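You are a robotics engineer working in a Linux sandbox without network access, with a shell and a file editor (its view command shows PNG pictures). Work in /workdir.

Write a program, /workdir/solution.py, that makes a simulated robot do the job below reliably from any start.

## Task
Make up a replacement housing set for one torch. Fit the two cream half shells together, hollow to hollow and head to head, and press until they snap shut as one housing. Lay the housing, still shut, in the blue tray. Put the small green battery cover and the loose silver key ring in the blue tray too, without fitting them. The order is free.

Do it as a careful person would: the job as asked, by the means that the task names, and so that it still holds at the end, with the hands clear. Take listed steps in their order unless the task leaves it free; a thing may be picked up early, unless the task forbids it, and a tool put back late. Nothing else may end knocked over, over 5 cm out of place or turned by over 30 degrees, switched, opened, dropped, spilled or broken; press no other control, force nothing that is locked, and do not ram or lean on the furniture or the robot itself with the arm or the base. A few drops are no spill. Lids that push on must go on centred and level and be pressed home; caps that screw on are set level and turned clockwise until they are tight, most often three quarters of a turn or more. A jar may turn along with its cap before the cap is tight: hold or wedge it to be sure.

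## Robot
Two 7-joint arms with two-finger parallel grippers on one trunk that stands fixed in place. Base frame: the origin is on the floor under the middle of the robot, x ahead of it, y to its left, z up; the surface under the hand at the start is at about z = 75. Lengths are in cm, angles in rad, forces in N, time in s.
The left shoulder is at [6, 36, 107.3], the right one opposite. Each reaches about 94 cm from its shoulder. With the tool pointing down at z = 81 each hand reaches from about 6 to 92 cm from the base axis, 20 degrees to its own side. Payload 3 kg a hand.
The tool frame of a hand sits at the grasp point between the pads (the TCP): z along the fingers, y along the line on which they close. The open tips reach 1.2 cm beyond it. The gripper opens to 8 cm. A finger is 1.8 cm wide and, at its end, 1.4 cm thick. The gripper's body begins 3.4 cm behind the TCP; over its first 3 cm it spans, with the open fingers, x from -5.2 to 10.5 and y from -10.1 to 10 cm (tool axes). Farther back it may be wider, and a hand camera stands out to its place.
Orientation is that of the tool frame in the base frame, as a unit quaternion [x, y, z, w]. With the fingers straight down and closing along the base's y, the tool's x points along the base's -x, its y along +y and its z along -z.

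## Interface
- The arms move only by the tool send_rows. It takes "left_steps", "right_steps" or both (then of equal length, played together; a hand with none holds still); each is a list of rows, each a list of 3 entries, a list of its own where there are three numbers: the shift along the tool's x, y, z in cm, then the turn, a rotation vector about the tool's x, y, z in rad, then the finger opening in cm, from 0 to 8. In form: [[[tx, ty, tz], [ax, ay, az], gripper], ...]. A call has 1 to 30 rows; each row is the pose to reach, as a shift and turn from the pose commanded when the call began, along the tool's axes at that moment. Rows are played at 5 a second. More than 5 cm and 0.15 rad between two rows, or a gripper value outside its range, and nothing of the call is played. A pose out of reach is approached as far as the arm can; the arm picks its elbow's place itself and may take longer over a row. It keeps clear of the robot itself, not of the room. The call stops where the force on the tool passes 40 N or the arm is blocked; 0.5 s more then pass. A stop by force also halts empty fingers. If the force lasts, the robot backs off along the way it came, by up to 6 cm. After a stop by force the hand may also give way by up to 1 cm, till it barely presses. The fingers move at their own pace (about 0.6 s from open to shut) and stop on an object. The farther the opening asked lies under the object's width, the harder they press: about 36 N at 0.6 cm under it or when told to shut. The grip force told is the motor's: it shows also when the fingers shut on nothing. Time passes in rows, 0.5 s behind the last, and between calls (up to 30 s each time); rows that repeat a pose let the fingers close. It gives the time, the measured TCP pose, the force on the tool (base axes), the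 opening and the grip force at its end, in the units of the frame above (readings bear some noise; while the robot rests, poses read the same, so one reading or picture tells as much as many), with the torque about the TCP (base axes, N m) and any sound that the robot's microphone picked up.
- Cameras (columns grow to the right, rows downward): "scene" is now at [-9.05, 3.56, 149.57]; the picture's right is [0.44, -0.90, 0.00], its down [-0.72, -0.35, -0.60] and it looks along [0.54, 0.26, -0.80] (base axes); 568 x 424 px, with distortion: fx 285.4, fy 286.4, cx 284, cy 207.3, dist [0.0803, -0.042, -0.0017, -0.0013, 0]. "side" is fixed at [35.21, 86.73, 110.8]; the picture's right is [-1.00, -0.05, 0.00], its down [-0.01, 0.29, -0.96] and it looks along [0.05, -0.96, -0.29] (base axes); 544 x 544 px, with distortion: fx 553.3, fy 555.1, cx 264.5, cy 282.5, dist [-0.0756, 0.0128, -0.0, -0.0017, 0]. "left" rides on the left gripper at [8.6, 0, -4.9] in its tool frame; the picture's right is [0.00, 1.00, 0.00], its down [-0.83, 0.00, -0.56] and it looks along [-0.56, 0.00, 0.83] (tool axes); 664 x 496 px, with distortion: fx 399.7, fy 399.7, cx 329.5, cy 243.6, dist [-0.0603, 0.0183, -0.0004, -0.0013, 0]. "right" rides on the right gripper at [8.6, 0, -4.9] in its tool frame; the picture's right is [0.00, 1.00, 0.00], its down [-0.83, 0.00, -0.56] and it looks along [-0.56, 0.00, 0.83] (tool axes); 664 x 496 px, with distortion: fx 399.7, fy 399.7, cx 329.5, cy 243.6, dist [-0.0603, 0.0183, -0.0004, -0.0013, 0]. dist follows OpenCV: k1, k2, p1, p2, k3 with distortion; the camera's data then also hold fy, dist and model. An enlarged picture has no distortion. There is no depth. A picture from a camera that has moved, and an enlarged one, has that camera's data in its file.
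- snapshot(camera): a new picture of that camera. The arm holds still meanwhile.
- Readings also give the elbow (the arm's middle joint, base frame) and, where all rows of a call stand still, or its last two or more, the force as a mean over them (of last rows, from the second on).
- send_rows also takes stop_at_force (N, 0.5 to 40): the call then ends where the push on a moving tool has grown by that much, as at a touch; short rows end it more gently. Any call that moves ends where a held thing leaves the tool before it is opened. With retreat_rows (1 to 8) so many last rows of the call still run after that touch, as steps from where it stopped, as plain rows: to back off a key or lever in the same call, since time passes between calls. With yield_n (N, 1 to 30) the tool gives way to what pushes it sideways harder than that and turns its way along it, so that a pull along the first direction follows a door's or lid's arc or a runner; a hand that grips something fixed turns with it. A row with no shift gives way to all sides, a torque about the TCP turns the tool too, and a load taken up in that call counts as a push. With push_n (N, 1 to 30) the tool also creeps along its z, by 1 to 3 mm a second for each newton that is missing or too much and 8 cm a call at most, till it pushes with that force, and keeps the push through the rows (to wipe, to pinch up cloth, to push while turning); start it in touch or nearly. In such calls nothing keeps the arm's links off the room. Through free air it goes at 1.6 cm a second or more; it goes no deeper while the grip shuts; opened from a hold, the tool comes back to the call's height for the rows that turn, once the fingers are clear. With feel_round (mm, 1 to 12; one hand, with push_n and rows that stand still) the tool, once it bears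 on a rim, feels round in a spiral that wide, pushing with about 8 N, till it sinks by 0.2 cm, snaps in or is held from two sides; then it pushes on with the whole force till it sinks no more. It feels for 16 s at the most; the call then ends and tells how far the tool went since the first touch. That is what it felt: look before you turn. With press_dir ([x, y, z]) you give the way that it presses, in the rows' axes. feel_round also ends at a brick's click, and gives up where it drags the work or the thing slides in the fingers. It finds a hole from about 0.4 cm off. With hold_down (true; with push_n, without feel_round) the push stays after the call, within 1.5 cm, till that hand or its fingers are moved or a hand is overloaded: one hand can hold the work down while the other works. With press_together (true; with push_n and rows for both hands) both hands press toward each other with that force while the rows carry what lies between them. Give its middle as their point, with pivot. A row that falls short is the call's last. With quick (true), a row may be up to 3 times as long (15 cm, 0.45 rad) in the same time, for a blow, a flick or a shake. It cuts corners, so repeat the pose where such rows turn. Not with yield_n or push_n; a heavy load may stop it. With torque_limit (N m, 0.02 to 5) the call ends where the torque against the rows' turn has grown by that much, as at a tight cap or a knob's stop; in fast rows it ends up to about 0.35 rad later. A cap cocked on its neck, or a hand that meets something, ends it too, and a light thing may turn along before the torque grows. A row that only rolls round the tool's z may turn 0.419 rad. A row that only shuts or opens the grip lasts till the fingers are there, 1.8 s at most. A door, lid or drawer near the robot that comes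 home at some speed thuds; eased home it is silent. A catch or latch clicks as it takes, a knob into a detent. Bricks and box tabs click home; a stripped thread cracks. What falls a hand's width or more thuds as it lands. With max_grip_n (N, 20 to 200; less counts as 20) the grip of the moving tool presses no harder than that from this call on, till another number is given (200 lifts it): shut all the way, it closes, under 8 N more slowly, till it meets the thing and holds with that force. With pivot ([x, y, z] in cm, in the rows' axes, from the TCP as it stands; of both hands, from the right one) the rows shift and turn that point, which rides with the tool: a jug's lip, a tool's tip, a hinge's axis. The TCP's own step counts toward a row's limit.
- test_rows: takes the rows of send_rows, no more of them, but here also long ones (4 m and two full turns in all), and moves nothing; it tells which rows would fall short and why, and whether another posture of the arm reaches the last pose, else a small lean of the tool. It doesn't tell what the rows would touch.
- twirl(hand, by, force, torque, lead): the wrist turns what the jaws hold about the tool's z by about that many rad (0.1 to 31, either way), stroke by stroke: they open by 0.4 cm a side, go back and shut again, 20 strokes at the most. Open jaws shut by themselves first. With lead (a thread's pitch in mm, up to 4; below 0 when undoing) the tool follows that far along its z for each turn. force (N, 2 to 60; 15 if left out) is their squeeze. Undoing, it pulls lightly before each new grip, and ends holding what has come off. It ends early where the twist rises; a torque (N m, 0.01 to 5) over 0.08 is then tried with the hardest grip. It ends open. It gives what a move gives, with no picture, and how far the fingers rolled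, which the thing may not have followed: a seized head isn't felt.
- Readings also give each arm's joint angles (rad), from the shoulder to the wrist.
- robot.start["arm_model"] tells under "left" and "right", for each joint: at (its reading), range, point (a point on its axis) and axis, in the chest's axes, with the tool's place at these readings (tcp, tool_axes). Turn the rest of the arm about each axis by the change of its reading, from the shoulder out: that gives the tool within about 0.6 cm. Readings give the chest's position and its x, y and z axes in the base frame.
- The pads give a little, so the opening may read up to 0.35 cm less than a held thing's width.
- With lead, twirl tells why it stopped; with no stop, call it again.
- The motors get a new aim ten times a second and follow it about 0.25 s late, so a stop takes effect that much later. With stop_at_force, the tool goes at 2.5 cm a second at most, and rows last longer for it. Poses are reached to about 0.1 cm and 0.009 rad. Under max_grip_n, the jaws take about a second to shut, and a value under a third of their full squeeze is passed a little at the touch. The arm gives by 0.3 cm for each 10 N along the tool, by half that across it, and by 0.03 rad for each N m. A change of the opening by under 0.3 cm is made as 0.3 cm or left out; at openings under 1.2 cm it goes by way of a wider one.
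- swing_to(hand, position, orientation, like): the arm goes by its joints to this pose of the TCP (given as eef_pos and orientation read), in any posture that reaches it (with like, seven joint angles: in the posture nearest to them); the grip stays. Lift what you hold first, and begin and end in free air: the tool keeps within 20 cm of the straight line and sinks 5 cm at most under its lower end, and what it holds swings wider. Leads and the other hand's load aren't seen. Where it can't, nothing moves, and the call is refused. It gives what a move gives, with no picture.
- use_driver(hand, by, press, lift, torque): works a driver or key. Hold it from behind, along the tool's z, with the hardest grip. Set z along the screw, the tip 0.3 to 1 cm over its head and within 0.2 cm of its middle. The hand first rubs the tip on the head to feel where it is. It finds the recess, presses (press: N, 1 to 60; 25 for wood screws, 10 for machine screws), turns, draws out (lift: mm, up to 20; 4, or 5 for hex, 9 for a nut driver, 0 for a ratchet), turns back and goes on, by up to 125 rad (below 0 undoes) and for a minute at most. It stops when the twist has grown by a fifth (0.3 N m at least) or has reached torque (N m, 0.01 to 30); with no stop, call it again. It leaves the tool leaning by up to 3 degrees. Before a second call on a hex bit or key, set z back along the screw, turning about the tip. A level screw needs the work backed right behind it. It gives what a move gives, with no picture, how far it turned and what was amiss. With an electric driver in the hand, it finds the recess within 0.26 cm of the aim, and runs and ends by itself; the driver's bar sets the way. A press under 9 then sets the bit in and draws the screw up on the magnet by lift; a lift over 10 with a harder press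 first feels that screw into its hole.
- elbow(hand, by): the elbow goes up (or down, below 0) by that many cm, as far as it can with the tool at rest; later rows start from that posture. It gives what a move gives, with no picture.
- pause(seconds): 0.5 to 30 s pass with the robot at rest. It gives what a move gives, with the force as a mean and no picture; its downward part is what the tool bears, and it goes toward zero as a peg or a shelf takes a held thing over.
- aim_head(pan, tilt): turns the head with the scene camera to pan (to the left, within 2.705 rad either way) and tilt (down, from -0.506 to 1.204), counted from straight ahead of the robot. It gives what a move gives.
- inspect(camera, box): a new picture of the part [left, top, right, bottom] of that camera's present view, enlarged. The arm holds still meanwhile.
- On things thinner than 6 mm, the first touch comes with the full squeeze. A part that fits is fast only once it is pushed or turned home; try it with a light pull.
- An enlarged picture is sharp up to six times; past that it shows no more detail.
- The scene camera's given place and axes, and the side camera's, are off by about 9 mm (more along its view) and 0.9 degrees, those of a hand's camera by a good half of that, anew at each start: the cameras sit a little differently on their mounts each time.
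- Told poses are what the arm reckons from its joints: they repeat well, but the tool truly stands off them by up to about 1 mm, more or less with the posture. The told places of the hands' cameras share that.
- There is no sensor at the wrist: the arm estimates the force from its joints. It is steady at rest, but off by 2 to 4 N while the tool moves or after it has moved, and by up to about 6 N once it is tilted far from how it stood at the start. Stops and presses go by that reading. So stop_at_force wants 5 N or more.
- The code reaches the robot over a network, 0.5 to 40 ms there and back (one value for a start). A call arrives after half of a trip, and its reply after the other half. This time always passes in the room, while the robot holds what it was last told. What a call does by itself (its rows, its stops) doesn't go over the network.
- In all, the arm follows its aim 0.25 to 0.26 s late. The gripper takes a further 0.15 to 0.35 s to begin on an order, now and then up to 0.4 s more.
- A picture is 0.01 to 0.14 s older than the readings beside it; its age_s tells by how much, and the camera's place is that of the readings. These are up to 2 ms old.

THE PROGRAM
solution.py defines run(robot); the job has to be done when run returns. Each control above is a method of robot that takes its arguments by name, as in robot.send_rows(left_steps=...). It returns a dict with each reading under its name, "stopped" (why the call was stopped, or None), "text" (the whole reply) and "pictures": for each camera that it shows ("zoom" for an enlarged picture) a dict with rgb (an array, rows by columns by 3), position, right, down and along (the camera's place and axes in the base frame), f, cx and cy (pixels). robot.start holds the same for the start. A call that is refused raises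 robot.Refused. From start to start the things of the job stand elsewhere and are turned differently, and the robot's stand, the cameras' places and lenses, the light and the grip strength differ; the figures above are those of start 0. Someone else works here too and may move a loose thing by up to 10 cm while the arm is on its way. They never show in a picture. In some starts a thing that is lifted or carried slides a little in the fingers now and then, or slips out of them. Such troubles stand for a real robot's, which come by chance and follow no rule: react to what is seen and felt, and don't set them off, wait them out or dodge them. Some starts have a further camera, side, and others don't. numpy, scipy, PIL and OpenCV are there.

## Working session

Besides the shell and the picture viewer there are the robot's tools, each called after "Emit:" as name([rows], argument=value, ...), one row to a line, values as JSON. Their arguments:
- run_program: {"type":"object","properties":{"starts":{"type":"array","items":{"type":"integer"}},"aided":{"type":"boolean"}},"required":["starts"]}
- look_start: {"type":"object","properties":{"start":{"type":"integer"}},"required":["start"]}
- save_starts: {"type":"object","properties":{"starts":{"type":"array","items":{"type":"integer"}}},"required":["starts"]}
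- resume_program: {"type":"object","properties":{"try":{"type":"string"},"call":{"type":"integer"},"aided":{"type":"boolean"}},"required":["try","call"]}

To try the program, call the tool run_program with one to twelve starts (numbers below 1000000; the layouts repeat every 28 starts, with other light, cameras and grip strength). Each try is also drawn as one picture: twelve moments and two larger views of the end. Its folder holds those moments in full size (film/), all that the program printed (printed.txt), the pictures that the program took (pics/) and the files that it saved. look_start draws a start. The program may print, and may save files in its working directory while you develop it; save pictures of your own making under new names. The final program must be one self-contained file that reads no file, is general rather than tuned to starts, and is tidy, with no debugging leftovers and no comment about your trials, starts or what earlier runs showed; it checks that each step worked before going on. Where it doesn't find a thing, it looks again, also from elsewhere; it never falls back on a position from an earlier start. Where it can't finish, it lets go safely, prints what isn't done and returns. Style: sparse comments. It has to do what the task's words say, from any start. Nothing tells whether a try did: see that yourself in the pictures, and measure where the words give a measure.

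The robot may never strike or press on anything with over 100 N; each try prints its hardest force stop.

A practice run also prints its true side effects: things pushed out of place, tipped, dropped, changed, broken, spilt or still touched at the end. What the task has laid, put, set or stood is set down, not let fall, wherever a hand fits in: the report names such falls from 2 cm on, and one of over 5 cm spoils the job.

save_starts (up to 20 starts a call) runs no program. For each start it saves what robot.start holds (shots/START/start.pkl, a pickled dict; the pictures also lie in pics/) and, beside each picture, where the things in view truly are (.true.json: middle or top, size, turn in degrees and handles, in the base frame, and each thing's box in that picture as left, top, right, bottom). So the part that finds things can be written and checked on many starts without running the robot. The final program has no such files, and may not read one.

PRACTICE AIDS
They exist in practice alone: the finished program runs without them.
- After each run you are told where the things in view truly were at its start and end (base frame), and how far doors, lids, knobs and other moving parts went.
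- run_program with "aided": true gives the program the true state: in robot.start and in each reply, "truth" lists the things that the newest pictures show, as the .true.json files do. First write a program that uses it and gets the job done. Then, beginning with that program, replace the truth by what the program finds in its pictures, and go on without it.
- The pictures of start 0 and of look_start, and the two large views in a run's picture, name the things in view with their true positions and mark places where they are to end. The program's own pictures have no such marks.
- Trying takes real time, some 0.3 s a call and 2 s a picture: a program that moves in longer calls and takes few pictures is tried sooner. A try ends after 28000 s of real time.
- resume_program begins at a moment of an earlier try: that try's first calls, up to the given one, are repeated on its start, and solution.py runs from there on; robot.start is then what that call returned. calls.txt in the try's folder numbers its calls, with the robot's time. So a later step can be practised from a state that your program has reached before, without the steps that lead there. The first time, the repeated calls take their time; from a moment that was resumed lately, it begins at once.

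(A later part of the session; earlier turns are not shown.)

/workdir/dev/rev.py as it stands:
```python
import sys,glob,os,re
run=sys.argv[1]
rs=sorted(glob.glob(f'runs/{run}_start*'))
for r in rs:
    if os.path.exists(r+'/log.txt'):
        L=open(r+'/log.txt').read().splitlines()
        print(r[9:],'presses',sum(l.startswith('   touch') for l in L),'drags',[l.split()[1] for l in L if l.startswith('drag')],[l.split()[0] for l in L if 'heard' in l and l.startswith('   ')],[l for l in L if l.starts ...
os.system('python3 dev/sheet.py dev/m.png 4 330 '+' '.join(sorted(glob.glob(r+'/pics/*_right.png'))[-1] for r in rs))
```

```bash
cd /workdir && cat src/e_job.py
```

```text
class Trouble(Exception):
    """A step has failed; the cost is taken from the patience left for the thing in hand."""

    def __init__(self, why, cost=2):
        super().__init__(why)
        self.cost = cost


# Where the camera looks, from how far, and the hand's yaw and lean.
SURVEY = [((44, -25), 33, 0.0, 0.6), ((60, -26), 30, 1.3, 0.45), ((58, -5), 30, 0.5, 0.15),
          ((46, 19), 38, 0.15, 0.3), ((58, 20), 42, 0.15, 0.0), ((42, -2), 30, 2.4, 0.6)]
CLOSE_UPS = [((46, -16), 18, 3.1, 0.1), ((46, -14), 17, 1.0, 0.0)]
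FURTHER = [((33, -30), 30, 2.6, 0.0), ((54, -42), 36, 2.6, 0.6), ((70, -16), 34, 2.9, 0.5), ((60, 2), 32, 3.2, 0.6),
           ((38, 22), 40, 2.6, 0.45), ((32, 6), 36, 1.6, 0.5), ((50, -14), 40, -0.8, 0.6)]
PARKED = (24, 52, 108)
OTHER_SIDES = np.array([2.2, np.pi, -2.2])
PARTS = ('housing', 'cover', 'ring')
HALF_SIZE = {'upper': (3.3, 1.8), 'lower': (3.3, 1.8), 'housing': (3.3, 1.9), 'cover': (1.9, 0.7), 'ring': (2.0, 1.4)}
AROUND = np.arange(8) * np.pi / 4
TURNINGS = [(0, 1), (0, 0.5), (0.5, 1), (0.25, 0.75)]
CHAIN = 2.8

# turn: of the closing line from the thing's y; at: in the thing's x and y; tips: height over the floor, or a preload.
Grip = collections.namedtuple('Grip', 'turn at opening widths tips cost')
END_GRIP = Grip(np.pi / 2, (-0.03, -0.12), 7.4, (5.9, 6.5), 0.1, 0)
SIDE_GRIPS = [Grip(0, (-0.7, 0.15), 4.8, (2.2, 3.6), 0.1, 0), Grip(0, (2.0, -0.15), 3.8, (1.2, 3), 0.1, 1)]
GRIPS = {
    'housing': [Grip(np.pi / 2, (-0.03, -0.15), 7.8, (5.9, 6.6), 0.7, 0),
                Grip(0, (-0.7, 0.15), 4.6, (2.2, 3.5), 0.4, 2), Grip(0, (2.0, -0.15), 3.6, (1.8, 3), 0.4, 3)],
    'cover': [Grip(0, (x, 0), gap, (0.8, 1.5), -0.15, 2 * abs(x) + 2.8 - gap)
              for x in (0, -1, 1) for gap in (2.8, 1.9)],
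    'ring': [Grip(a, (0, 0), 3.9, (2, 2.8), -0.1, 3 * abs(a)) for a in (0, -0.5, 0.5, -1, 1, 1.5)]}
# held: the thing's pose in the hand; hang: its depth under the TCP; origin: the hand's pose as it took it.
Load = collections.namedtuple('Load', 'name grip held hang origin')
CARRY_GRIP = 20
TIPPING = -1.3  # the way a half is tipped over, from the arm's bearing


def high_grips(upper, floor):
    """Grips for an upper half that rests on something: by its ends, level with its rim, else by its sides."""
    tail, middle, head = upper.place([(x, -0.15, 0) for x in (-3.2, 0, 3.1)])[:, 2] - floor
    leaning = middle < 0.9
    tips = max(min(tail + 0.15 - 0.25 * leaning, head + 0.8), 0.5) if upper.R[2, 2] > 0 else max(tail - 0.6, 1.35)
    downhill = -np.sign(upper.R[2, 1])
    ends = [Grip(np.pi / 2, (-0.03, downhill * aside - 0.15), 7.9, (5.5, 6.7), tips, cost)
            for aside, cost in ((0.6 * leaning, 0), (0.3, 0.3))]
    return ends + [Grip(0, (0, 0), 5.0, (1.2, 3.6), max(middle, 0.6), 0.6)]


class Bench:
    """Knows where the things lie, and takes the right hand among them."""

    def __init__(self, robot):
        self.robot, self.arm = robot, Arm(robot, 'right')
        self.top, self.front = 75.0, 30.0
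        self.press = np.zeros((0, 3))
        self.places = {}
        self.leads = {}
        self.handled = set()
        self.load = None

    @property
    def shut(self):
        return self.arm.heard.rfind('snap') > self.arm.heard.rfind('pop')

    def clearance(self, p, R):
        """Room between the hand and the bench press, seen from above."""
        if not len(self.press):
            return 99.0
        points = Pose(hand_down(heading(R[:, 1]) - np.pi / 2), p - 6 * R[:, 2]).local(self.press)
        wrist = flat_distance(self.press, p - 16 * R[:, 2]) - 7
        return min(box_distance(points, (2.2, 10.3)).min(), box_distance(points, (8, 2), (2.7, 0)).min(), wrist.min())

    def comfort(self, pose):
        """The least of the margins, in cm, that a pose leaves the arm; up to 3."""
        p, R = pose.t, pose.R
        return min(self.clearance(p, R), 10 * (2.7 - abs(self.arm.twist(p, R))), 3 * self.arm.reach(p, R), 3)

    def merit(self, pose):
        twist = self.arm.twist(pose.t, pose.R)
        turning = abs(twist - self.arm.twist(self.arm.p, self.arm.R)) + abs(twist)
        return self.comfort(pose) + 4 * min(self.clearance(pose.t, pose.R) - 1, 0) - 0.05 * turning

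    def outlines(self, *but):
        filled = np.vstack([box_outline((1, 1), 0, 8), box_outline((0.5, 0.4), 0, 3)])
        return [pose.place(filled * [*HALF_SIZE[name], 0])
                for name, pose in self.places.items() if name not in (*but, 'tray')]

    def tray_walls(self):
        return [self.places['tray'].place(box_outline(half, 0, 24)) for half in (TRAY_INSIDE, TRAY_RIM, TRAY_OUTSIDE)]

    def finger_room(self, pose, opening, *but):
        """Room between the open fingers and the tray's walls or the other things."""
        inside, *rim = self.tray_walls()
        low, high = np.vstack(self.outlines(*but) + [inside]), np.vstack(rim)
        return min(box_distance(pose.local(low), (0.9, opening / 2 + 1.5)).min(),
                   box_distance(pose.local(high), (1.2, opening / 2 + 2.5)).min())

    def off_rim(self, point):
        return abs(box_distance(self.places['tray'].local(point), TRAY_RIM))

    def brink(self, point):
        """How far a point lies within the strip from which a falling thing might leave the bench."""
        return max(self.front + 8 - point[0], 0)

    def in_tray(self, point):
        return 'tray' in self.places and box_distance(self.places['tray'].local(point), TRAY_INSIDE) < 0

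    def floor(self, point):
        return self.top + TRAY_FLOOR * self.in_tray(point)

    def go(self, p, R=None, **options):
        if not self.arm.move(p, R, **options):
            raise Trouble(self.arm.stopped or 'a pose is out of reach', 1 if self.dropped() else 3)

    def rise(self, height, step=2.5):
        if self.arm.p[2] < height - 0.2:
            self.go(at_height(self.arm.p, height), step=step)

    def travel(self, p, R, **options):
        """Takes a route that keeps off the press and the tray's walls and, with a load, passes over bare bench."""
        arm, below = self.arm, self.outlines(self.load.name) if self.load else []

        def hazard(q, Q):
            room = self.clearance(q, Q)
            risk = max(2.5 - room, 10 * (1 - room), 0) + max(-3 * arm.reach(q, Q), 30 * (abs(arm.twist(q, Q)) - 2.7), 0)
            if self.load:
                over_things = sum(max(3.5 - flat_distance(points, q).min(), 0) for points in below)
                risk += 0.3 * self.brink(q) + 0.2 * over_things
                if q[2] - self.load.hang < self.top + TRAY_HEIGHT:
                    risk += 3 * max(7 - self.off_rim(q), 0)
            return risk

        def cost(route):
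            risk = np.mean([hazard(*pose) for pose in arm.path(p, R, 2.0, *route)])
            return 10 * risk + 0.05 * np.linalg.norm(route[0]) - np.ptp(route[1])

        aside, back = along(heading(p - arm.p) + np.pi / 2), -along(arm.bearing(p))
        bows = [size * aside for size in ((0, 3, -3, 6, -6, 10, -10) if flat_distance(p, arm.p) > 8 else (0,))]
        route = min(itertools.product(bows, TURNINGS[:1]), key=cost)
        if min(self.clearance(*pose) for pose in arm.path(p, R, 2.0, *route)) < 2:
            route = min(itertools.product(bows + [5 * back, 10 * back], TURNINGS), key=cost)
        self.go(p, R, route=route, **options)

    def head_for(self, pose):
        """Travels to a pose for a look, which does not have to be reached."""
        with contextlib.suppress(Trouble):
            self.travel(pose.t, pose.R, rest=3)

    def untangle(self):
        """Brings the elbow back on top where it has swung out."""
        arm = self.arm
        if abs(arm.joints[2]) > 1.0 and not self.load:
            log('UNTANGLE', arm.joints)
            p, R = at_height((50, -24), self.top + 26), hand_down(1.0)
            arm.move(at_height(arm.p, max(arm.p[2], self.top + 14)))
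            self.head_for(Pose(R, p))
            arm.read(self.robot.swing_to(hand='right', position=p.tolist(), like=[0.27, 0, 0, 2.3, 0, 0.9, -0.73],
                                         orientation=Rot.from_matrix(R).as_quat().tolist()))

    def candidates(self, view, kind):
        if kind == 'tray':
            return find_trays(view, self.top)
        if kind == 'cover':
            return find_covers(view, self.top)
        if kind == 'shell':
            return [pose for pose in find_shells(view, self.top + 0.8 * self.shut)
                    if not len(self.press) or flat_distance(self.press, pose.t).min() > 3]
        rings = [ring for ring in find_rings(view, self.top) if ring.score > 0.6 or self.in_tray(ring.t)]
        for ring in rings:
            marks, share = self.torch_marks(view, ring)
            ring.score -= 0.5 if marks.sum() > 150 else 0.25 * (share < 0.9)
        return rings

    def torch_marks(self, view, ring):
        shells = [pose for name, pose in self.places.items() if name in ('upper', 'lower', 'housing')]
        marks, share = white_bodies(view, ring, shells)
        return marks & (not self.in_tray(ring.t)), share

    def hangs_on_torch(self, view, ring):
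        """Gloss on the bench moves with the camera; a torch stays where it is."""
        marks = self.torch_marks(view, ring)[0]
        if marks.sum() > 100:
            marks &= self.torch_marks(self.hover(ring.t, self.arm.yaw + OTHER_SIDES), ring)[0]
        log('marks', ring.t, marks.sum())
        return marks.sum() > 100

    def take_in(self, views):
        """Lists for each kind of thing the places where the views show one, best first."""
        for kind in ('tray', 'shell', 'cover', 'ring'):
            found = [pose for view in views for pose in self.candidates(view, kind)]
            leads = self.leads[kind] = []
            for pose in sorted(found, key=lambda pose: -pose.score):
                new = all(flat_distance(pose.t, lead.t) > 2.0 for lead in leads)
                if new and self.arm.reach(pose.t, hand_down(0)) > -5:
                    leads.append(pose)
            if kind != 'shell' and leads and (kind == 'tray' or kind not in self.places):
                self.places[kind] = leads[0]

    def overlook(self, stations):
        views = []
        self.untangle()
        self.rise(self.top + 14)
        for spot, distance, yaw, lean in stations:
            pose = self.arm.aim(at_height(spot, self.top), distance, yaw, lean)
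            if self.clearance(pose.t, pose.R) > 1:
                self.head_for(pose)
                views.append(self.arm.look())
        return views

    def park_left(self):
        """The idle hand may stand beside the press's lever, so it rises above that before it draws back."""
        left = Arm(self.robot, 'left')
        for _ in range(3):
            if left.move(at_height(left.p, self.top + 41), step=1.0, stop_at_force=8):
                break
            left.move(left.p + [-3, 0, -1], step=1.0, stop_at_force=8)
        if not (left.move(left.p + [-12, 0, 0]) and left.move(PARKED)):
            left.move(PARKED, stop_at_force=8)
        log('left', left.p)

    def survey(self):
        self.park_left()
        views = self.overlook(SURVEY + CLOSE_UPS)
        self.arm.mount, self.top, count = calibrate(views, self.top)
        log('cal', self.arm.mount, round(self.top, 3), count, self.arm.cast)
        self.press, self.front = find_press(views, self.top), find_front(views, self.top)
        log('front', self.front)
        self.take_in(views)
        if 'tray' not in self.places:
            self.find_tray()
        if self.places['tray'].score < 0.8:
            self.look_into_tray()
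        log({k: [(p.t[:2].round(1).tolist(), round(float(p.score), 2)) for p in v] for k, v in self.leads.items()}, self.press.min(0), self.press.max(0))

    def find_tray(self):
        for stations in (SURVEY, FURTHER):
            self.take_in(self.overlook(stations))
            if self.leads['tray']:
                return
        raise Trouble('the tray is not to be found', 10)

    def hover(self, target, yaws, distance=21):
        self.untangle()
        self.arm.opening = 8
        self.rise(self.top + 9)
        poses = [self.arm.aim(at_height(target, self.top), distance, yaw, lean) for yaw in yaws for lean in (0.3, 0.1)]
        goal = max(poses, key=lambda pose: self.merit(pose) + abs(pose.R[2, 0]))
        if self.comfort(goal) > -3:
            self.head_for(goal)
        return self.arm.look()

    def look_into_tray(self, yaws=AROUND):
        view = self.hover(self.places['tray'].t, yaws, 24)
        self.places['tray'] = next(iter(find_trays(view, self.top)), self.places['tray'])
        log('tray seen', self.places['tray'].t, eul(self.places['tray'].R), spy(self, 'tray'))
        return view

    def identify(self, view, kind, pose):
        if kind != 'shell':
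            return None if kind == 'ring' and self.hangs_on_torch(view, pose) else kind, pose
        close = self.arm.zoom(pose.t, 4.5)
        if self.shut:
            fit = fit_housing(close, pose, self.floor(pose.t))
            log('housing', fit.t, eul(fit.R), round(fit.score, 2), spy(self, 'housing'))
            return 'housing', fit if fit.score > 0.6 else pose
        name, pose = fit_shell(close, pose, self.floor(pose.t))
        log('fit', name, pose.t, eul(pose.R), round(pose.score, 2), spy(self, name or 'upper'))
        return name, pose

    def examine(self, kind, lead, wanted):
        """Looks at a place from close by, from either side if need be, and notes what lies there or near it."""
        yaws = heading(lead.R[:, 0]) + (np.pi / 2 if kind == 'shell' else 0) + np.array([0, np.pi])
        for last_look in (False, True):
            view = self.hover(lead.t, yaws)
            seen = set()
            for pose in sorted(self.candidates(view, kind), key=lambda pose: flat_distance(pose.t, lead.t))[:3]:
                name, pose = self.identify(view, kind, pose)
                if name and name not in seen:
                    self.places[name] = pose
                    seen.add(name)
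                if name == wanted:
                    break
            if wanted in seen:
                if last_look or flat_distance(self.places[wanted].t, lead.t) < 5:
                    return True
                lead = self.places[wanted]
            elif seen and wanted not in self.places:
                return False
            else:
                yaws = self.arm.yaw + OTHER_SIDES
        return False

    def locate(self, name):
        kind = name if name in ('cover', 'ring') else 'shell'
        last = self.places.get(name)
        if last and self.examine(kind, last, name):
            return self.places[name]
        for stations in ([SURVEY, FURTHER] if last else [None, SURVEY, FURTHER]):
            if stations:
                self.take_in(self.overlook(stations))
            taken = [pose.t for other, pose in self.places.items() if other not in (name, 'tray')]

            def promise(lead):
                known = any(flat_distance(lead.t, p) < 1 for p in taken)
< truncated lines 308-448 >
... step=0.1, stop_at_force=5)
        log(' down', round(arm.p[2] - level, 2), arm.force, arm.gap)
        height = arm.p[2] - level
        if height > 1 or load.name in ('upper', 'housing'):
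            self.check_load()
        self.places[load.name] = arm.pose @ load.held
        arm.jaws(min(arm.gap + 0.7, 8), 5)
        self.load = None
        self.go(arm.p + 5 * UP, step=1.0)
        return height

    def put_back(self, why):
        origin = self.load.origin
        self.travel(at_height(origin.t, self.arm.p[2]), origin.R, step=3.0)
        self.set_down()
        raise Trouble(why)

    def let_go(self):
        """Frees the hand after a trouble, and lifts it clear."""
        arm = self.arm
        if self.load:
            self.places[self.load.name] = arm.pose @ self.load.held
            low = self.load.grip.widths[0]
            if not self.dropped() and (arm.gap > low or arm.p[2] < self.top + self.load.hang + 0.8):
                with contextlib.suppress(Trouble):
                    self.set_down()
        self.load = None
        arm.jaws(min(arm.gap + 0.7, 8), 2)
        arm.move(at_height(arm.p, max(arm.p[2], self.top + 10)), step=2.0)
        arm.jaws(8, 3)

    def see_in_hand(self):
        arm = self.arm
        shell = arm.pose @ self.load.held
        view = arm.zoom(shell.t + 0.5 * UP, 3.3)
        view.clear[:] = 1
        fit = fit_pose(view, UPPER, shell, [0.1, 0.3, 0.2, 0.1, 0.05, 0.05], reaches=COARSE,
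                       hidden=lambda points: abs(arm.pose.local(points)[:, 1]) > arm.gap / 2 - 0.1)
        log('  in hand', arm.gap, (shell.inverse() @ fit).t, eul(shell.R.T @ fit.R), round(fit.score, 2))
        if fit.score < 0.6 or angle_between(fit.R, shell.R) > 0.25:
            self.put_back('the upper half has shifted in the fingers')
        self.load = self.load._replace(held=arm.pose.inverse() @ fit)

    def mating_pose(self):
        lower = self.places['lower']
        roll = Rot.from_matrix(lower.R).as_euler('ZYX')[2] - CUP_RESTS[0][1]
        if abs(roll) > 0.15:
            lower = Pose(lower.R @ turn('x', -roll), lower.t + 1.15 * roll * lower.R[:, 1])
        return lower @ self.load.held.inverse()

    def approach_lower(self):
        """Carries the upper half to just beyond the lower one, where the camera sees both."""
        arm, lower, goal = self.arm, self.places['lower'], self.mating_pose()
        spot = at_height(goal.t - 4.5 * goal.R[:, 0], self.top + TIP + 2.4)
        line = self.places['tray'].local(np.linspace(arm.p, spot, 30))
        spot[2] += 2.2 * (box_distance(line, TRAY_OUTSIDE).min() < 6.5)
        self.rise(spot[2], step=0.6)
        self.travel(spot, goal.R, step=2.5, rest=3)
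        self.check_load()
        name, fit = fit_shell(arm.zoom(lower.t, 3.8), lower, self.top)
        log('lower', name, fit.t, eul(fit.R), round(fit.score, 2), spy(self, 'lower'))
        if name != 'lower' or fit.score < 0.7:
            self.put_back('the lower half has moved')
        self.places['lower'] = fit

    def press_home(self, goal, slack):
        """Presses, ever harder, as long as the halves stand at the height at which their pins meet the sockets."""
        arm = self.arm
        self.go(at_height(goal.t, max(arm.p[2] - 1, goal.t[2] + 1.2)), goal.R, step=2.0)
        self.go(goal.t + 0.5 * UP, goal.R, step=0.4, stop_at_force=8)
        arm.settle(goal.t + 0.5 * UP, goal.R)
        arm.shift(-0.8 * UP, step=0.06, stop_at_force=5)
        say(self, 'touch', goal)
        self.check_load()
        if not arm.stopped or not -slack < arm.p[2] - goal.t[2] < 0.35:
            return
        for force in (10, 13, 16, 19, 22, 25, 28, 30, 32, 34, 36, 38, 40):
            before = arm.p[2]
            if force <= 30:
                arm.stay(8, push_n=force, max_grip_n=CARRY_GRIP if force < 12 else 200)
            else:
                arm.shift(-0.2 * UP, step=0.04, rest=2)
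            say(self, force, goal)
            height = arm.p[2] - goal.t[2]
            slid_off = before - arm.p[2] > 0.14 + slack / 2 or height < -0.07 - slack
            jammed = force > 16 and height > 0.17 + slack
            if self.shut or arm.stopped or slid_off or jammed:
                return

    def open_spot(self, near):
        """Where there is room to turn a half over, and whether the near place will do as well."""
        things = np.vstack(self.outlines('upper') + [self.press])

        def worth(spot):
            lane = spot + np.outer([-12, -6, 0, 5, 10], along(self.arm.bearing(spot) + TIPPING))
            room = min(min(flat_distance(things, q).min() for q in lane), self.off_rim(lane).min() - 7)
            risk = 20 * self.in_tray(spot) + 0.5 * max(spot[0] - 54, 0) + self.brink(spot - [2, 0, 0])
            return min(room, 6) - 0.02 * flat_distance(spot, near) - risk

        spots = [at_height(xy, self.top) for xy in itertools.product(np.arange(40, 53, 3), np.arange(-42, -9, 3))]
        return max(spots, key=worth), worth(at_height(near, self.top)) > max(map(worth, spots)) - 1.5

    def move_aside(self, upper, spot):
        """Lays the upper half at an open spot, its head to the robot's right."""
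        floor = self.floor(upper.t)
        if upper.t[2] - floor > (1.6 if upper.R[2, 2] < 0 else 0.25):
            choice = self.choose_grip('upper', upper, high_grips(upper, floor), beneath=HALF_SIZE)
        else:
            choice = self.choose_grip('upper', upper, SIDE_GRIPS)
        if not choice:
            return self.drag('upper', upper)
        self.pick('upper', upper, *choice)
        R = turn('z', self.arm.bearing(spot) + TIPPING - heading(upper.R[:, 0])) @ self.arm.R
        self.rise(self.top + self.load.hang + (TRAY_HEIGHT + 0.6 if self.off_rim(self.arm.p) < 9 else 2.4), step=0.8)
        self.travel(at_height(spot - R @ self.load.held.t, self.arm.p[2]), R, step=2.5)
        self.set_down()

    def turn_over(self, upper):
        """Stands a half that lies hollow up on its head, takes a new hold, and lays it down on its rim."""
        arm, yaw = self.arm, heading(upper.R[:, 0])
        arm.opening = SIDE_GRIPS[0].opening
        self.travel(at_height(upper.place([-1.5, 0, 0]), self.top + 9), hand_down(yaw, -0.47))
        for depth, first, last in ((-0.42, -0.47, 1.1), (0.9, -0.6, 0.75)):
            spot = upper.place([-1.5, 0, depth])
            self.go(spot + 1.5 * UP, hand_down(yaw, first), step=1.5)
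            self.go(spot, step=0.4, stop_at_force=8)
            arm.jaws(0, 7, max_grip_n=CARRY_GRIP)
            log(' tipping', arm.gap, arm.p, spy(self, 'upper'))
            self.load = Load('upper', SIDE_GRIPS[0], arm.pose.inverse() @ upper, spot[2] - self.top, arm.pose)
            self.check_load()
            shell = self.load.held.place(UPPER.reshape(-1, 3))
            for lean in np.linspace(first, last, 5)[1:]:
                R = hand_down(yaw, lean)
                self.go(at_height(spot, self.top + 0.6 - (shell @ R.T)[:, 2].min()), R, step=0.7)
            arm.shift(-1.2 * UP, step=0.1, stop_at_force=5)
            log(' tipped', arm.p, arm.force, arm.gap, spy(self, 'upper'))
            upper = self.places['upper'] = arm.pose @ self.load.held
            arm.jaws(SIDE_GRIPS[0].opening, 5)
            self.load = None
        self.go(arm.p + 10 * UP, step=2.0)

    def ready_halves(self):
        """Brings the upper half to lie dome up and free, and gives the side from which to take it."""
        for _ in range(6):
            if self.shut:
                raise Trouble('the halves have snapped shut on the way', 0)
            upper = self.locate('upper')
            flat = upper.R[2, 2] > 0.995 and abs(upper.t[2] - self.floor(upper.t)) < 0.2
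            if flat and self.choose_grip('upper', upper, [END_GRIP]):
                lower = self.locate('lower')

                def suits_lower(side):
                    pose = self.grip_pose(lower, END_GRIP, side)
                    beyond = Pose(pose.R, pose.t - 4.5 * pose.R[:, 0])
                    return (0.5 * min(self.comfort(pose), self.comfort(beyond)) - 0.2 * self.brink(beyond.t)
                            - 0.02 * flat_distance(beyond.t, upper.t))

                choice = self.choose_grip('upper', upper, [END_GRIP], suits_lower)
                if choice:
                    return choice[1]
            spot, there = self.open_spot(upper.t)
            facing = abs(wrap(heading(upper.R[:, 0]) - self.arm.bearing(upper.t) - TIPPING)) < 0.35
            if upper.R[2, 2] < -0.85 and there and facing:
                self.turn_over(upper)
            else:
                self.move_aside(upper, spot)
        raise Trouble('the upper half does not come to lie dome up', 6)

    def note_housing(self):
        if self.shut and 'upper' in self.places:
            self.places['housing'] = self.places.pop('lower', self.places.pop('upper'))
        elif not self.shut and 'housing' in self.places:
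            self.places['upper'] = self.places['lower'] = self.places.pop('housing')

    def close_housing(self):
        side = self.ready_halves()
        self.pick('upper', self.places['upper'], END_GRIP, side)
        for slack in (0, 0.05, 0.15):
            self.approach_lower()
            self.see_in_hand()
            goal = self.mating_pose()
            self.press_home(goal, slack)
            if self.shut:
                self.note_housing()
                self.load = self.load._replace(name='housing', hang=goal.t[2] - self.top, origin=goal)
            self.check_load()
            self.go(at_height(self.arm.p, goal.t[2] + 1.3), step=0.3, max_grip_n=CARRY_GRIP)
            self.check_load()
            if self.shut:
                return
        self.put_back('the halves did not snap shut')

    def spot_in_tray(self):
        """The hand's pose that leaves most room to the walls, the press and what lies in the tray."""
        tray, load = self.places['tray'], self.load
        outline = load.held.place(box_outline(HALF_SIZE[load.name], 0, 4))
        others = self.outlines(load.name)

        def worth(pose):
            thing = pose @ load.held
            room = min([self.finger_room(pose, load.grip.widths[1] + 0.5, load.name),
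                        -box_distance(tray.local(pose.place(outline)), TRAY_INSIDE).max()]
                       + [box_distance(thing.local(points), HALF_SIZE[load.name]).min() for points in others])
            aside = abs(tray.local(pose.t)[0]) if load.name == 'housing' else room
            return 4 * min(room, 1.0) + self.merit(pose) + 0.2 * aside - 0.1 * self.brink(pose.t)

        spots = itertools.product(np.arange(-4, 4.1), np.arange(-6, 6.1), np.arange(4) * np.pi / 2)
        poses = (Pose(hand_down(heading(tray.R[:, 0]) + yaw), tray.place([x, y, 0])) for x, y, yaw in spots)
        return max(poses, key=worth)

    def lay(self):
        arm, tray, name = self.arm, self.places['tray'], self.load.name
        goal = self.spot_in_tray()
        over = self.top + self.load.hang + TRAY_HEIGHT + 0.6
        self.rise(over, step=0.8)
        chain = CHAIN if name == 'ring' and not self.in_tray(arm.p) else 0  # it would catch on the rim
        self.travel(at_height(goal.t, over), goal.R, step=2.0 if chain else 3.0, rest=3,
                    hop=lambda q: chain * np.clip(1.75 - self.off_rim(q) / 2, 0, 1))
        self.check_load()
        log('tray', tray.t, tray.local(goal.t), round(self.clearance(goal.t, goal.R), 1), spy(self, 'tray'))
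        if not self.tray_doubted and not tray_stands(arm.look(), tray, [self.places[other] for other in self.laid]):
            self.tray_doubted = True
            with contextlib.suppress(Trouble):
                self.put_back('')
            self.let_go()
            self.find_tray()
            raise Trouble('the tray has moved')
        self.tray_doubted = False
        load = self.load
        if self.set_down() < -0.8 and load.grip is END_GRIP:
            arm.heard = ''
            self.places.update(upper=self.places.pop('housing'), lower=load.origin @ load.held)
            raise Trouble('the lower half stayed behind')
        self.laid.add(name)

    def deliver(self, name):
        self.note_housing()
        if name == 'housing' and not self.shut:
            self.close_housing()
            return self.lay()
        for _ in range(3):
            thing = self.locate(name)
            if self.off_rim(thing.t) < 7.5:
                self.look_into_tray()
            choice = self.choose_grip(name, thing, GRIPS[name])
            if choice:
                self.pick(name, thing, *choice)
                return self.lay()
            tray_shifted = flat_distance(self.places['tray'].t, self.tray_home) > 1.8
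            if self.in_tray(thing.t) and (name != 'ring' or tray_shifted):  # fallen in where no hand fits
                return self.laid.add(name)
            self.drag(name, thing)
        raise Trouble(f'the fingers have no room beside the {name}', 10)

    def persist(self, name):
        patience = 20
        self.failures.clear()
        while patience > 0 and name not in self.laid:
            try:
                self.deliver(name)
            except (Trouble, self.robot.Refused) as trouble:
                print('Trying again:', trouble)
                log('TROUBLE', trouble, self.robot.n, self.arm.p)
                patience -= getattr(trouble, 'cost', 5)
                self.let_go()

    def seen_in_tray(self):
        seen, yaws = set(), AROUND
        for _ in range(3):
            view = self.look_into_tray(yaws)
            for name in set(PARTS) - seen:
                found = self.candidates(view, 'shell' if name == 'housing' else name)
                log('check', name, [(p.t.round(1), round(p.score, 2)) for p in found if self.in_tray(p.t)])
                inside = [pose for pose in found if self.in_tray(pose.t)]
                if inside and (self.shut or name != 'housing'):
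                    seen.add(name)
                    if name == 'housing':
                        self.askew = overhang(view, fit_housing(view, inside[0], self.floor(inside[0].t))) > 30
            if len(seen) == len(PARTS):
                break
            yaws = yaws[abs(wrap(yaws - self.arm.yaw)) > 0.9]
        return seen

    def work(self):
        self.survey()
        self.tray_home = self.places['tray'].t
        for _ in range(2):
            for name in PARTS:
                self.persist(name)
            self.laid = self.seen_in_tray()
            if len(self.laid) == len(PARTS):
                return


def run(robot):
    job = Job(wrap_robot(robot))
    try:
        job.work()
    except (Trouble, robot.Refused) as trouble:
        print('Stopped:', trouble)
        job.let_go()
    if not job.shut:
        print('Not done: the halves are not snapped together.')
    elif job.askew:
        print('Not done: the halves have snapped together askew.')
    for name in sorted(set(PARTS) - job.laid):
        print(f'Not done: the {name} is not seen in the tray.')
```

```bash
cd /workdir && cat src/c_arm.py; cat dev/x_press.tmpl; cat dev/xp.sh
```

```text
class Arm:
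    def __init__(self, robot, name):
        self.robot, self.name = robot, name
        self.mount = np.zeros(6)
        self.cast = colour_cast(robot.start['pictures'][name]['rgb'])
        self.heard = ''
        self.read(robot.start)
        self.opening = min(self.gap, 8.0)

    def read(self, reply):
        self.p = np.array(reply[self.name + '_eef_pos'], float)
        self.R = Rot.from_quat(reply[self.name + '_orientation']).as_matrix()
        self.gap = reply[self.name + '_finger_gap']
        self.force = np.array(reply[self.name + '_force'], float)
        self.joints = reply[self.name + '_joint angles']
        self.stopped = reply['stopped']
        self.heard += ' '.join(line for line in reply['text'].splitlines() if line.startswith('heard'))

    @property
    def pose(self):
        return Pose(self.R, self.p)

    @property
    def yaw(self):
        return heading(self.R[:, 1]) - np.pi / 2

    def send(self, steps, **options):
        rows = [[np.asarray(d, float).tolist(), np.asarray(w, float).tolist(), float(self.opening)] for d, w in steps]
        self.read(self.robot.send_rows(**{self.name + '_steps': rows}, **options))

    def bearing(self, p):
        return heading(p - SHOULDER[self.name])

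    def twist(self, p, R):
        """How far from the middle of its range the wrist stands in this pose."""
        return wrap(heading(R[:, 1]) - np.pi / 2 - self.bearing(p) - 0.785)

    def reach(self, p, R):
        """How far, in cm, the arm is from being fully stretched or folded in this pose."""
        flange = p - 21 * R[:, 2] - SHOULDER[self.name]
        span = np.hypot(flange @ R[:, 2], np.linalg.norm(np.cross(flange, R[:, 2])) - 8.8)
        return min(71 - span, span - 21)

    def path(self, p, R, step, bow=0 * UP, turning=(0, 1)):
        """Poses on a bowed way to a goal; over one stretch of it the hand turns, as the wrist's range allows."""
        sweep = wrap(heading(R[:, 1]) - heading(self.R[:, 1]))
        if abs(sweep) > 0.3:
            now = self.twist(self.p, self.R)
            now += 2 * np.pi * round((-self.joints[6] - 0.785 - now) / (2 * np.pi))
            sweep = self.twist(p, R) + self.bearing(p) - now - self.bearing(self.p)
        tilt = Rot.from_matrix(self.R.T @ turn('z', -sweep) @ R).as_rotvec()
        length = max(np.linalg.norm(p - self.p + side * np.pi * bow) for side in (-1, 1))
        n = int(max(length / step, (abs(sweep) + np.linalg.norm(tilt)) / (0.135 * np.ptp(turning)))) + 1
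        shares = np.arange(1, n + 1) / n
        return [(self.p + (p - self.p) * s + bow * np.sin(np.pi * s),
                 turn('z', sweep * t) @ self.R @ Rot.from_rotvec(tilt * t).as_matrix())
                for s, t in zip(shares, np.interp(shares, turning, (0, 1)))]

    def at(self, p, R, within=0.4, angle=0.04):
        return np.linalg.norm(self.p - p) < within and angle_between(self.R, R) < angle

    def move(self, p, R=None, step=4.0, rest=0, route=(), hop=lambda q: 0, **options):
        p, R = np.array(p, float), self.R if R is None else R
        path = [(q + hop(q) * UP, Q) for q, Q in self.path(p, R, step, *route)]
        for _ in range(3):
            while path:
                part = list(itertools.takewhile(lambda q: angle_between(self.R, q[1]) < 2.8, path[:30 - rest]))
                path = path[len(part):]
                steps = [(self.R.T @ (q - self.p), Rot.from_matrix(self.R.T @ Q).as_rotvec()) for q, Q in part]
                self.send(steps + steps[-1:] * (0 if path else rest), **options)
                if self.stopped:
                    return False
                if not self.at(*part[-1], 0.8, 0.013):
                    break
            if self.at(p, R):
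                return True
            rejoin, *onward = path or [(p, R)]
            path = self.path(*rejoin, step) + onward
        return False

    def settle(self, p, R, within=0.03):
        for _ in range(4):
            if self.stopped or self.at(p, R, within, 0.008):
                break
            self.move(p, R, step=1.0, rest=1)

    def shift(self, d, step=1.0, rest=0, **options):
        n = min(int(np.linalg.norm(d) / step) + 1, 30 - rest)
        steps = [(self.R.T @ d * k / n, np.zeros(3)) for k in range(1, n + 1)]
        self.send(steps + steps[-1:] * rest, **options)

    def stay(self, rows, **options):
        self.send([(np.zeros(3), np.zeros(3))] * rows, **options)

    def jaws(self, opening, rows=4, **options):
        self.opening = opening
        self.stay(rows, **options)

    def aim(self, target, distance, yaw, lean):
        R = hand_down(yaw, lean)
        return Pose(R, target - R @ (distance * CAM_ALONG + CAM_AT))

    def view(self, pic):
        view = View(pic, self.mount, self.cast)
        view.hide_hand(self.pose, self.gap, self.opening == 0)
        return view

    def look(self):
        return self.view(self.robot.snapshot(camera=self.name)['pictures'][self.name])

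    def zoom(self, target, half):
        lens = self.robot.start['pictures'][self.name]
        q = self.R.T @ (target - self.p) - CAM_AT
        depth = max(q @ CAM_ALONG, 1.0)
        middle = np.array([q[1], q @ np.cross(CAM_ALONG, [0, 1, 0])]) * lens['f'] / depth + [lens['cx'], lens['cy']]
        size = np.array(lens['rgb'].shape[1::-1])
        span = np.minimum(half * lens['f'] / depth * size / size[1], size / 2)
        middle = np.clip(middle, span, size - span)
        box = np.r_[middle - span, middle + span].astype(int).tolist()
        return self.view(self.robot.inspect(camera=self.name, box=box)['pictures']['zoom'])

def run(robot):
    DX, DY, SERVO = PARAMS
    arm = Arm.__new__(Arm); arm.robot, arm.name, arm.heard, arm.opening = robot, 'right', '', 0
    arm.read(robot.start)
    goal = arm.p - 0.5 * UP + arm.R @ [DX, DY, 0]
    arm.settle(goal + 0.5 * UP, arm.R)
    arm.shift(-0.8 * UP, step=0.06, stop_at_force=5)
    R0 = arm.R
    out = []
    def tell(tag): out.append(f'{tag}:{(R0.T @ (arm.p - goal) * [1, 1, -1]).round(2)}g{arm.gap}f{arm.force[2]:.0f}')
    tell('t')
    for force in (10, 13, 16, 19, 22, 25, 28, 30):
        d = SERVO * (goal - arm.p) * [1, 1, 0]
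        arm.send([(arm.R.T @ d, np.zeros(3))] * 8, push_n=force, max_grip_n=20 if force < 12 else 200)
        tell(force)
        if arm.gap < 5.9 or arm.heard or arm.stopped: break
    r = robot.snapshot(camera='right')
    print(PARAMS, *out, arm.heard, arm.stopped, [(t['centre'], t['yaw'], t['tilt']) for t in r.get('truth', []) if 'shell' in t['name'] or 'half' in t['name']])
cd /workdir; sed "s/PARAMS/($1)/g" dev/x_press.tmpl > dev/x_press.py; sh dev/mk.sh dev/x_press.py
```

```bash
cd /workdir && cp dev/final_v4.py solution.py && python3 dev/rev.py 053 && sed -n 305,450p src/e_job.py
```

```text
            def promise(lead):
                known = any(flat_distance(lead.t, p) < 1 for p in taken)
                return lead.score - known - (0.01 * flat_distance(lead.t, last.t) if last else 0)

            leads = [lead for lead in self.leads[kind]
                     if name not in self.handled or flat_distance(lead.t, last.t) < 25]
            for lead in sorted(leads[:4], key=promise, reverse=True):
                if self.examine(kind, lead, name):
                    return self.places[name]
        raise Trouble(f'the {name} is not to be found', 10)


class Job(Bench):
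    def __init__(self, robot):
        super().__init__(robot)
        self.laid = set()
        self.tray_home, self.tray_doubted = None, False
        self.missed, self.askew = None, False
        self.failures = collections.Counter()

    def grip_pose(self, thing, grip, side):
        yaw = heading(thing.R[:, 0]) + grip.turn + side * np.pi
        spot = thing.place([*grip.at, 0])
        return Pose(hand_down(yaw), at_height(spot, self.floor(thing.t) + TIP))

    def choose_grip(self, name, thing, grips, bonus=lambda side: 0, beneath=()):
        """The best grip and its side; None where the fingers have no room, or have missed too often."""
        if sum(self.failures.values()) >= (2 if self.in_tray(thing.t) else 4):
            return None
        options = []
        for grip, side in itertools.product(grips, (0, 1)):
            pose = self.grip_pose(thing, grip, side)
            room = self.finger_room(pose, grip.opening, name, *beneath)
            if room > 0.1 and self.comfort(pose) > -3:
                cost = grip.cost + 0.4 * self.failures[name, grip.turn, grip.cost]
                options.append((min(room, 0.5) - cost + 0.5 * self.merit(pose) + bonus(side), grip, side))
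        return max(options, key=lambda option: option[0])[1:] if options else None

    def way_out(self, name, thing):
        """The slide that leaves most room for a grip, and squeezes the thing against nothing."""
        grip = GRIPS.get(name, [END_GRIP])[0]
        near = np.vstack(self.outlines(name) + self.tray_walls() + [self.press])

        def worth(way):
            stages = [Pose(thing.R, thing.t + s * way) for s in np.linspace(0, 1, 6)]
            rooms = [min(box_distance(pose.local(near), HALF_SIZE[name]).min(), 0.8) for pose in stages]
            grip_room = self.finger_room(self.grip_pose(stages[-1], grip, 0), grip.opening, name)
            risk = 3 * (rooms[0] - min(rooms)) + self.brink(stages[-1].t) * (not self.in_tray(thing.t))
            risk += 20 * any(self.in_tray(pose.t) != self.in_tray(thing.t) for pose in stages)
            return min(grip_room, 1) + np.mean(rooms) - risk - 0.05 * np.linalg.norm(way)

        lengths = (2.4,) if self.in_tray(thing.t) else (2, 3.5, 5, 7)  # the tray may slide along
        return max((length * along(a) for length in lengths for a in np.arange(16) * np.pi / 8), key=worth)

    def drag(self, name, thing):
        """Slides a thing out into the open under the shut finger tips."""
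        arm, way = self.arm, self.way_out(name, thing)
        middle = at_height(thing.t, self.floor(thing.t) + TIP)
        ahead = middle + 0.4 * along(heading(way))

        def worth(pose):
            room = min(self.finger_room(Pose(pose.R, pose.t + s * way), 0, name) for s in (0, 0.5, 1))
            return 5 * min(room, 0.3) + self.merit(pose) - flat_distance(pose.t, ahead)

        yaws = heading(self.places['tray'].R[:, 0]) + np.arange(12) * np.pi / 6
        spots = [ahead] + [middle + 0.85 * along(yaw) for yaw in yaws]
        goal = max((Pose(hand_down(yaw), spot) for yaw in yaws for spot in spots), key=worth)
        spot = goal.t
        log('drag', name, thing.t, way, round(self.finger_room(goal, 0, name), 2), spot - middle, spy(self, name))
        self.failures.clear()
        arm.jaws(0, 8)
        self.travel(spot + 6 * UP, goal.R)
        arm.move(spot + 3.2 * UP, step=1.0, stop_at_force=8)
        if not arm.stopped:
            arm.shift(-3.5 * UP, step=0.15, stop_at_force=5)
        log(' on', arm.p - spot, arm.force)
        if arm.p[2] < spot[2] + 3.2:
            arm.shift(way, step=0.3, push_n=5)
            self.places[name] = Pose(thing.R, thing.t + way)
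        self.rise(self.top + 7)
        arm.jaws(8, 1)

    def refind(self, name, thing):
        """The last look before a grasp, with the fingers already above the thing."""
        view, floor = self.arm.zoom(thing.t + 0.5 * UP * (name == 'upper'), 3.6), self.floor(thing.t)
        if name in ('upper', 'housing'):
            fit = fit_dome(view, thing) if name == 'upper' else fit_housing(view, thing, floor)
            found = [fit] if fit.score > 0.7 and fit.R[:, 0] @ thing.R[:, 0] > 0.9 else []
        else:
            find = find_covers if name == 'cover' else find_rings
            found = [Pose(thing.R, pose.t) for pose in find(view, floor, centre=thing.t, half=4)]
        for pose in found:
            if flat_distance(pose.t, thing.t) < 1.5:
                return pose
        if self.missed is not None and flat_distance(self.missed, thing.t) < 0.6:
            return thing
        self.missed = thing.t
        raise Trouble(f'the {name} is not seen where it lay')

    def pick(self, name, thing, grip, side):
        arm = self.arm
        goal = self.grip_pose(thing, grip, side)
        arm.opening = grip.opening
        self.travel(goal.t + 7 * UP, goal.R)
        if self.off_rim(thing.t) > 5.5 and (name != 'upper' or grip is END_GRIP):
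            self.go(goal.t + 3.2 * UP, goal.R, step=2.0, rest=3)
            thing = self.places[name] = self.refind(name, thing)
        log('pick', name, thing.t, eul(thing.R), grip.cost, side, spy(self, name))
        self.failures[name, grip.turn, grip.cost] += 1
        goal = self.grip_pose(thing, grip, side)
        above = goal.t + max(grip.tips, 0.5) * UP
        self.go(above, goal.R, step=0.5, stop_at_force=8)
        arm.settle(above, goal.R, within=0.05)
        if grip.tips < 0.5:
            arm.shift(-1.0 * UP, step=0.07, stop_at_force=5)
            log(' touch', arm.p - goal.t, arm.force)
            if abs(arm.p[2] - goal.t[2]) > 0.25:
                raise Trouble(f'the fingers did not reach the bench beside the {name}')
            arm.shift(grip.tips * UP, rest=1)
        arm.jaws(0, 7, max_grip_n=CARRY_GRIP)
        log(' grip', arm.p - goal.t, arm.force, arm.gap, self.robot.n)
        self.load = Load(name, grip, arm.pose.inverse() @ thing, arm.p[2] - self.floor(thing.t), arm.pose)
        self.check_load()
        arm.shift(1.5 * UP, step=0.3, rest=1)
        self.check_load()
        self.failures.clear()
        self.handled.add(name)

    def check_load(self):
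        low, high = self.load.grip.widths
        if not low < self.arm.gap < high or self.dropped():
            raise Trouble(f'the {self.load.name} is not held')

    def dropped(self):
        return self.arm.gap < 0.3 or 'left the tool' in (self.arm.stopped or '')

    def set_down(self):
        """Lowers the load until it is borne, lets go, and gives the height at which it was borne."""
        arm, load = self.arm, self.load
        level = self.floor(arm.p) + load.hang
        arm.move(at_height(arm.p, level + 0.5), step=0.5, stop_at_force=8)
        if not arm.stopped:
            arm.shift(-2.4 * UP, step=0.1, stop_at_force=5)
        log(' down', round(arm.p[2] - level, 2), arm.force, arm.gap)
        height = arm.p[2] - level
```

View /workdir/dev/m.png

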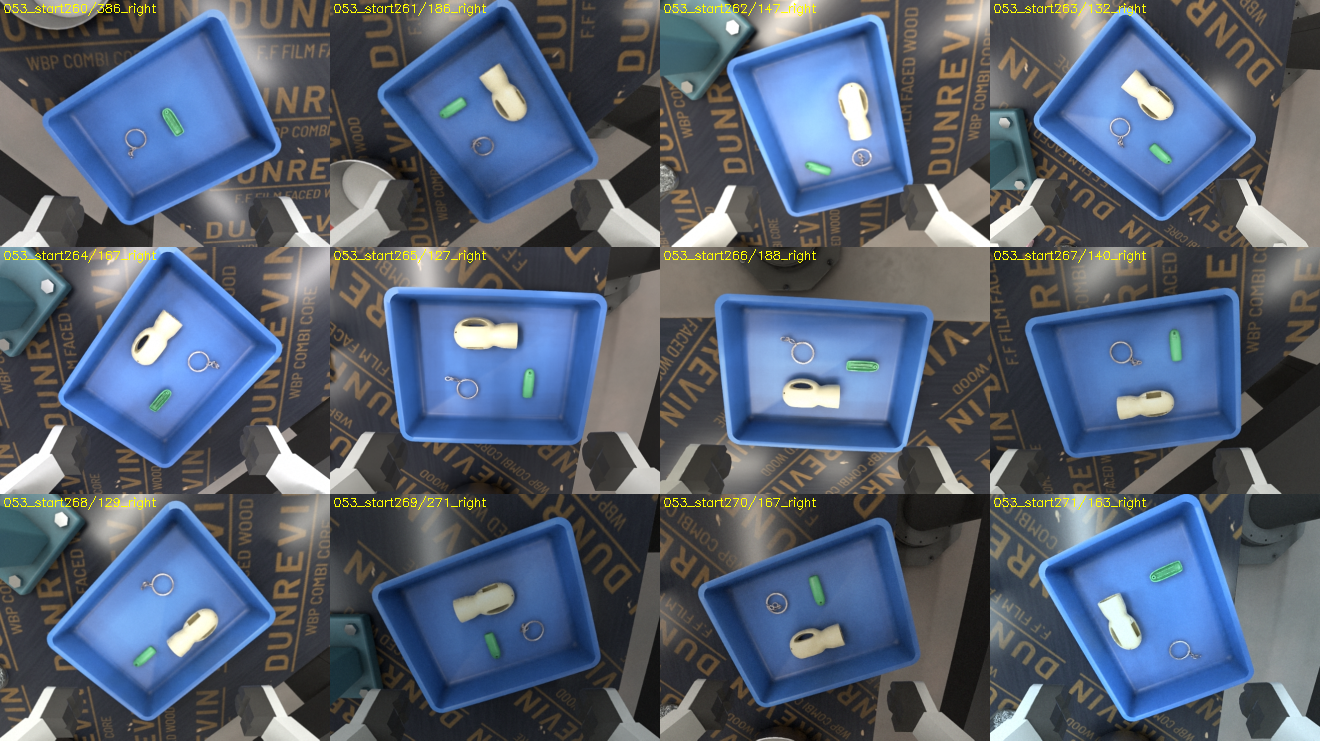

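```bash
cd /workdir && cat dev/t34.py; cat dev/hooks.py | head -80; python3 dev/t34.py 2>&1 | tail -80 | cut -c1-220
```

```text
import glob,re,numpy as np
P=[]
for f in sorted(glob.glob('runs/0[234]*/log.txt')):
    cur=None
    for l in open(f):
        m=re.match(r'   (touch|\d+|more) \[([^\]]*)\] \[([^\]]*)\]',l)
        if not m: continue
        d=np.array(m[2].split(),float); F=np.array(m[3].split(),float)
        if m[1]=='touch': cur=[f[5:-8]]; P.append(cur)
        if cur is not None: cur.append((m[1],d,F,'snap' in l))
print(len(P))
un=[(p[1][1][2]-s[1][2],s[1][2],s[0],p[0]) for p in P for s in p[2:] if not s[3]]
un.sort(reverse=True); print('unsnapped biggest sinks'); [print(' ',round(a,2),b,c,d) for a,b,c,d in un[:10]]
print('lowest', sorted((b,c,d) for a,b,c,d in un)[:10])
sn=[(round(p[1][1][2]-p[-1][1][2],2),p[-1][1][2],p[-1][0],p[0]) for p in P if p[-1][3]]
print('snapped',len(sn),np.percentile([s[0] for s in sn],[0,10,50,90,100]),sorted(sn,reverse=True)[:6])
import collections; print(collections.Counter(s[2] for s in sn))
t=np.array([p[1][1][2] for p in P]); print('touch',np.percentile(t,[0,5,50,95,100]), [(p[0],p[1][1][2]) for p in P if not p[-1][3]])
print('---')
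st=sorted([(round(float(a[1][2]-b[1][2]),2),b[0],p[0]) for p in P for a,b in zip(p[1:],p[2:]) if not b[3]],reverse=True); print(st[:8])
hi=sorted([(float(s[1][2]),s[0],p[0]) for p in P for s in p[2:] if not s[3] and s[0]=='16'],reverse=True); print(hi[:6])

import pickle, time
np.set_printoptions(suppress=True, precision=3, linewidth=200)
def truth(r, name):
    for t in r.get('truth', []):
        if t['name'] == name and 'centre' in t: return t
class Spy:
    def __init__(s, robot): s.r = robot; s.start = robot.start; s.Refused = robot.Refused; s.truth = {}; s.n = -1; s.note(robot.start)
    def note(s, r):
        s.n += 1
        if 'right_eef_pos' in r:
            with open('trace.txt', 'a') as f: print(s.n, r['time'], np.array(r['right_eef_pos']).round(1), np.array(r['right_joint angles']).round(2), r['right_finger_gap'], np.array(r['right_force']), *[l[:110] for l in r['text'].splitlines() if not l.startswith(('left','right_','chest','head ','time','right joints'))], file=f)
        for t in r.get('truth', []):
            if 'centre' in t: s.truth[t['name']] = t
        return r
    def __getattr__(s, n):
        return lambda **k: s.note(getattr(s.r, n)(**k))
def eul(R): return Rot.from_matrix(R).as_euler('ZYX', degrees=True).round(1)
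NAMES = {'upper': 'mating upper half', 'lower': 'lower shell', 'housing': 'lower shell', 'cover': 'battery cover', 'ring': 'key ring', 'tray': 'blue parts tray'}
def wrap_robot(r): return Spy(r)
def log(*a):
    with open('log.txt', 'a') as f: print(*a, file=f)
def spy(job, n):
    t = job.robot.truth.get(NAMES[n]); return t and (t['centre'], t['yaw'], t['tilt'])
def say(job, tag, goal):
    a = job.arm
    log('  ', tag, (a.p - goal.t).round(2), a.force, a.gap, a.heard, (a.stopped or '')[30:70])
71
unsnapped biggest sinks
  0.32 -0.1 more 036_start118
  0.32 -0.1 more 036_start118
  0.31 -0.15 16 042_start208
  0.28 -0.13 32 049_start219
  0.27 -0.12 30 049_start219
  0.26 -0.04 more 036_start118
  0.26 -0.11 34 049_start219
  0.24 -0.08 10 042_start208
  0.23 -0.04 27 036_start118
  0.22 -0.04 27 023_start15
lowest [(np.float64(-0.22), 'more', '035_start16'), (np.float64(-0.15), '16', '042_start208'), (np.float64(-0.15), 'more', '035_start16'), (np.float64(-0.13), '32', '049_start219'), (np.float64(-0.12), '30', '049_start21
snapped 65 [0.09  0.114 0.14  0.198 0.36 ] [(np.float64(0.36), np.float64(-0.2), '20', '042_start208'), (np.float64(0.33), np.float64(-0.14), '30', '036_start118'), (np.float64(0.29), np.float64(-0.11), '30', '023_start1
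Counter({'20': 18, '24': 15, '16': 15, '19': 4, '30': 3, '13': 3, '27': 2, '22': 2, '28': 1, '10': 1, '25': 1})
touch [-0.29  0.05  0.13  0.18  1.71] [('030_start10', np.float64(1.71)), ('035_start16', np.float64(-0.08)), ('035_start18', np.float64(-0.29)), ('036_start118', np.float64(0.22)), ('049_start211', np.float64(-0.09)), (
---
[(0.24, '10', '042_start208'), (0.22, 'more', '036_start118'), (0.15, '10', '023_start15'), (0.13, '30', '049_start219'), (0.13, '16', '036_start118'), (0.09, '10', '036_start104'), (0.08, '16', '036_start108'), (0.08, '
[(0.2, '16', '036_start118'), (0.15, '16', '035_start17'), (0.13, '16', '049_start217'), (0.13, '16', '030_start4'), (0.13, '16', '030_start13'), (0.12, '16', '049_start213')]
```

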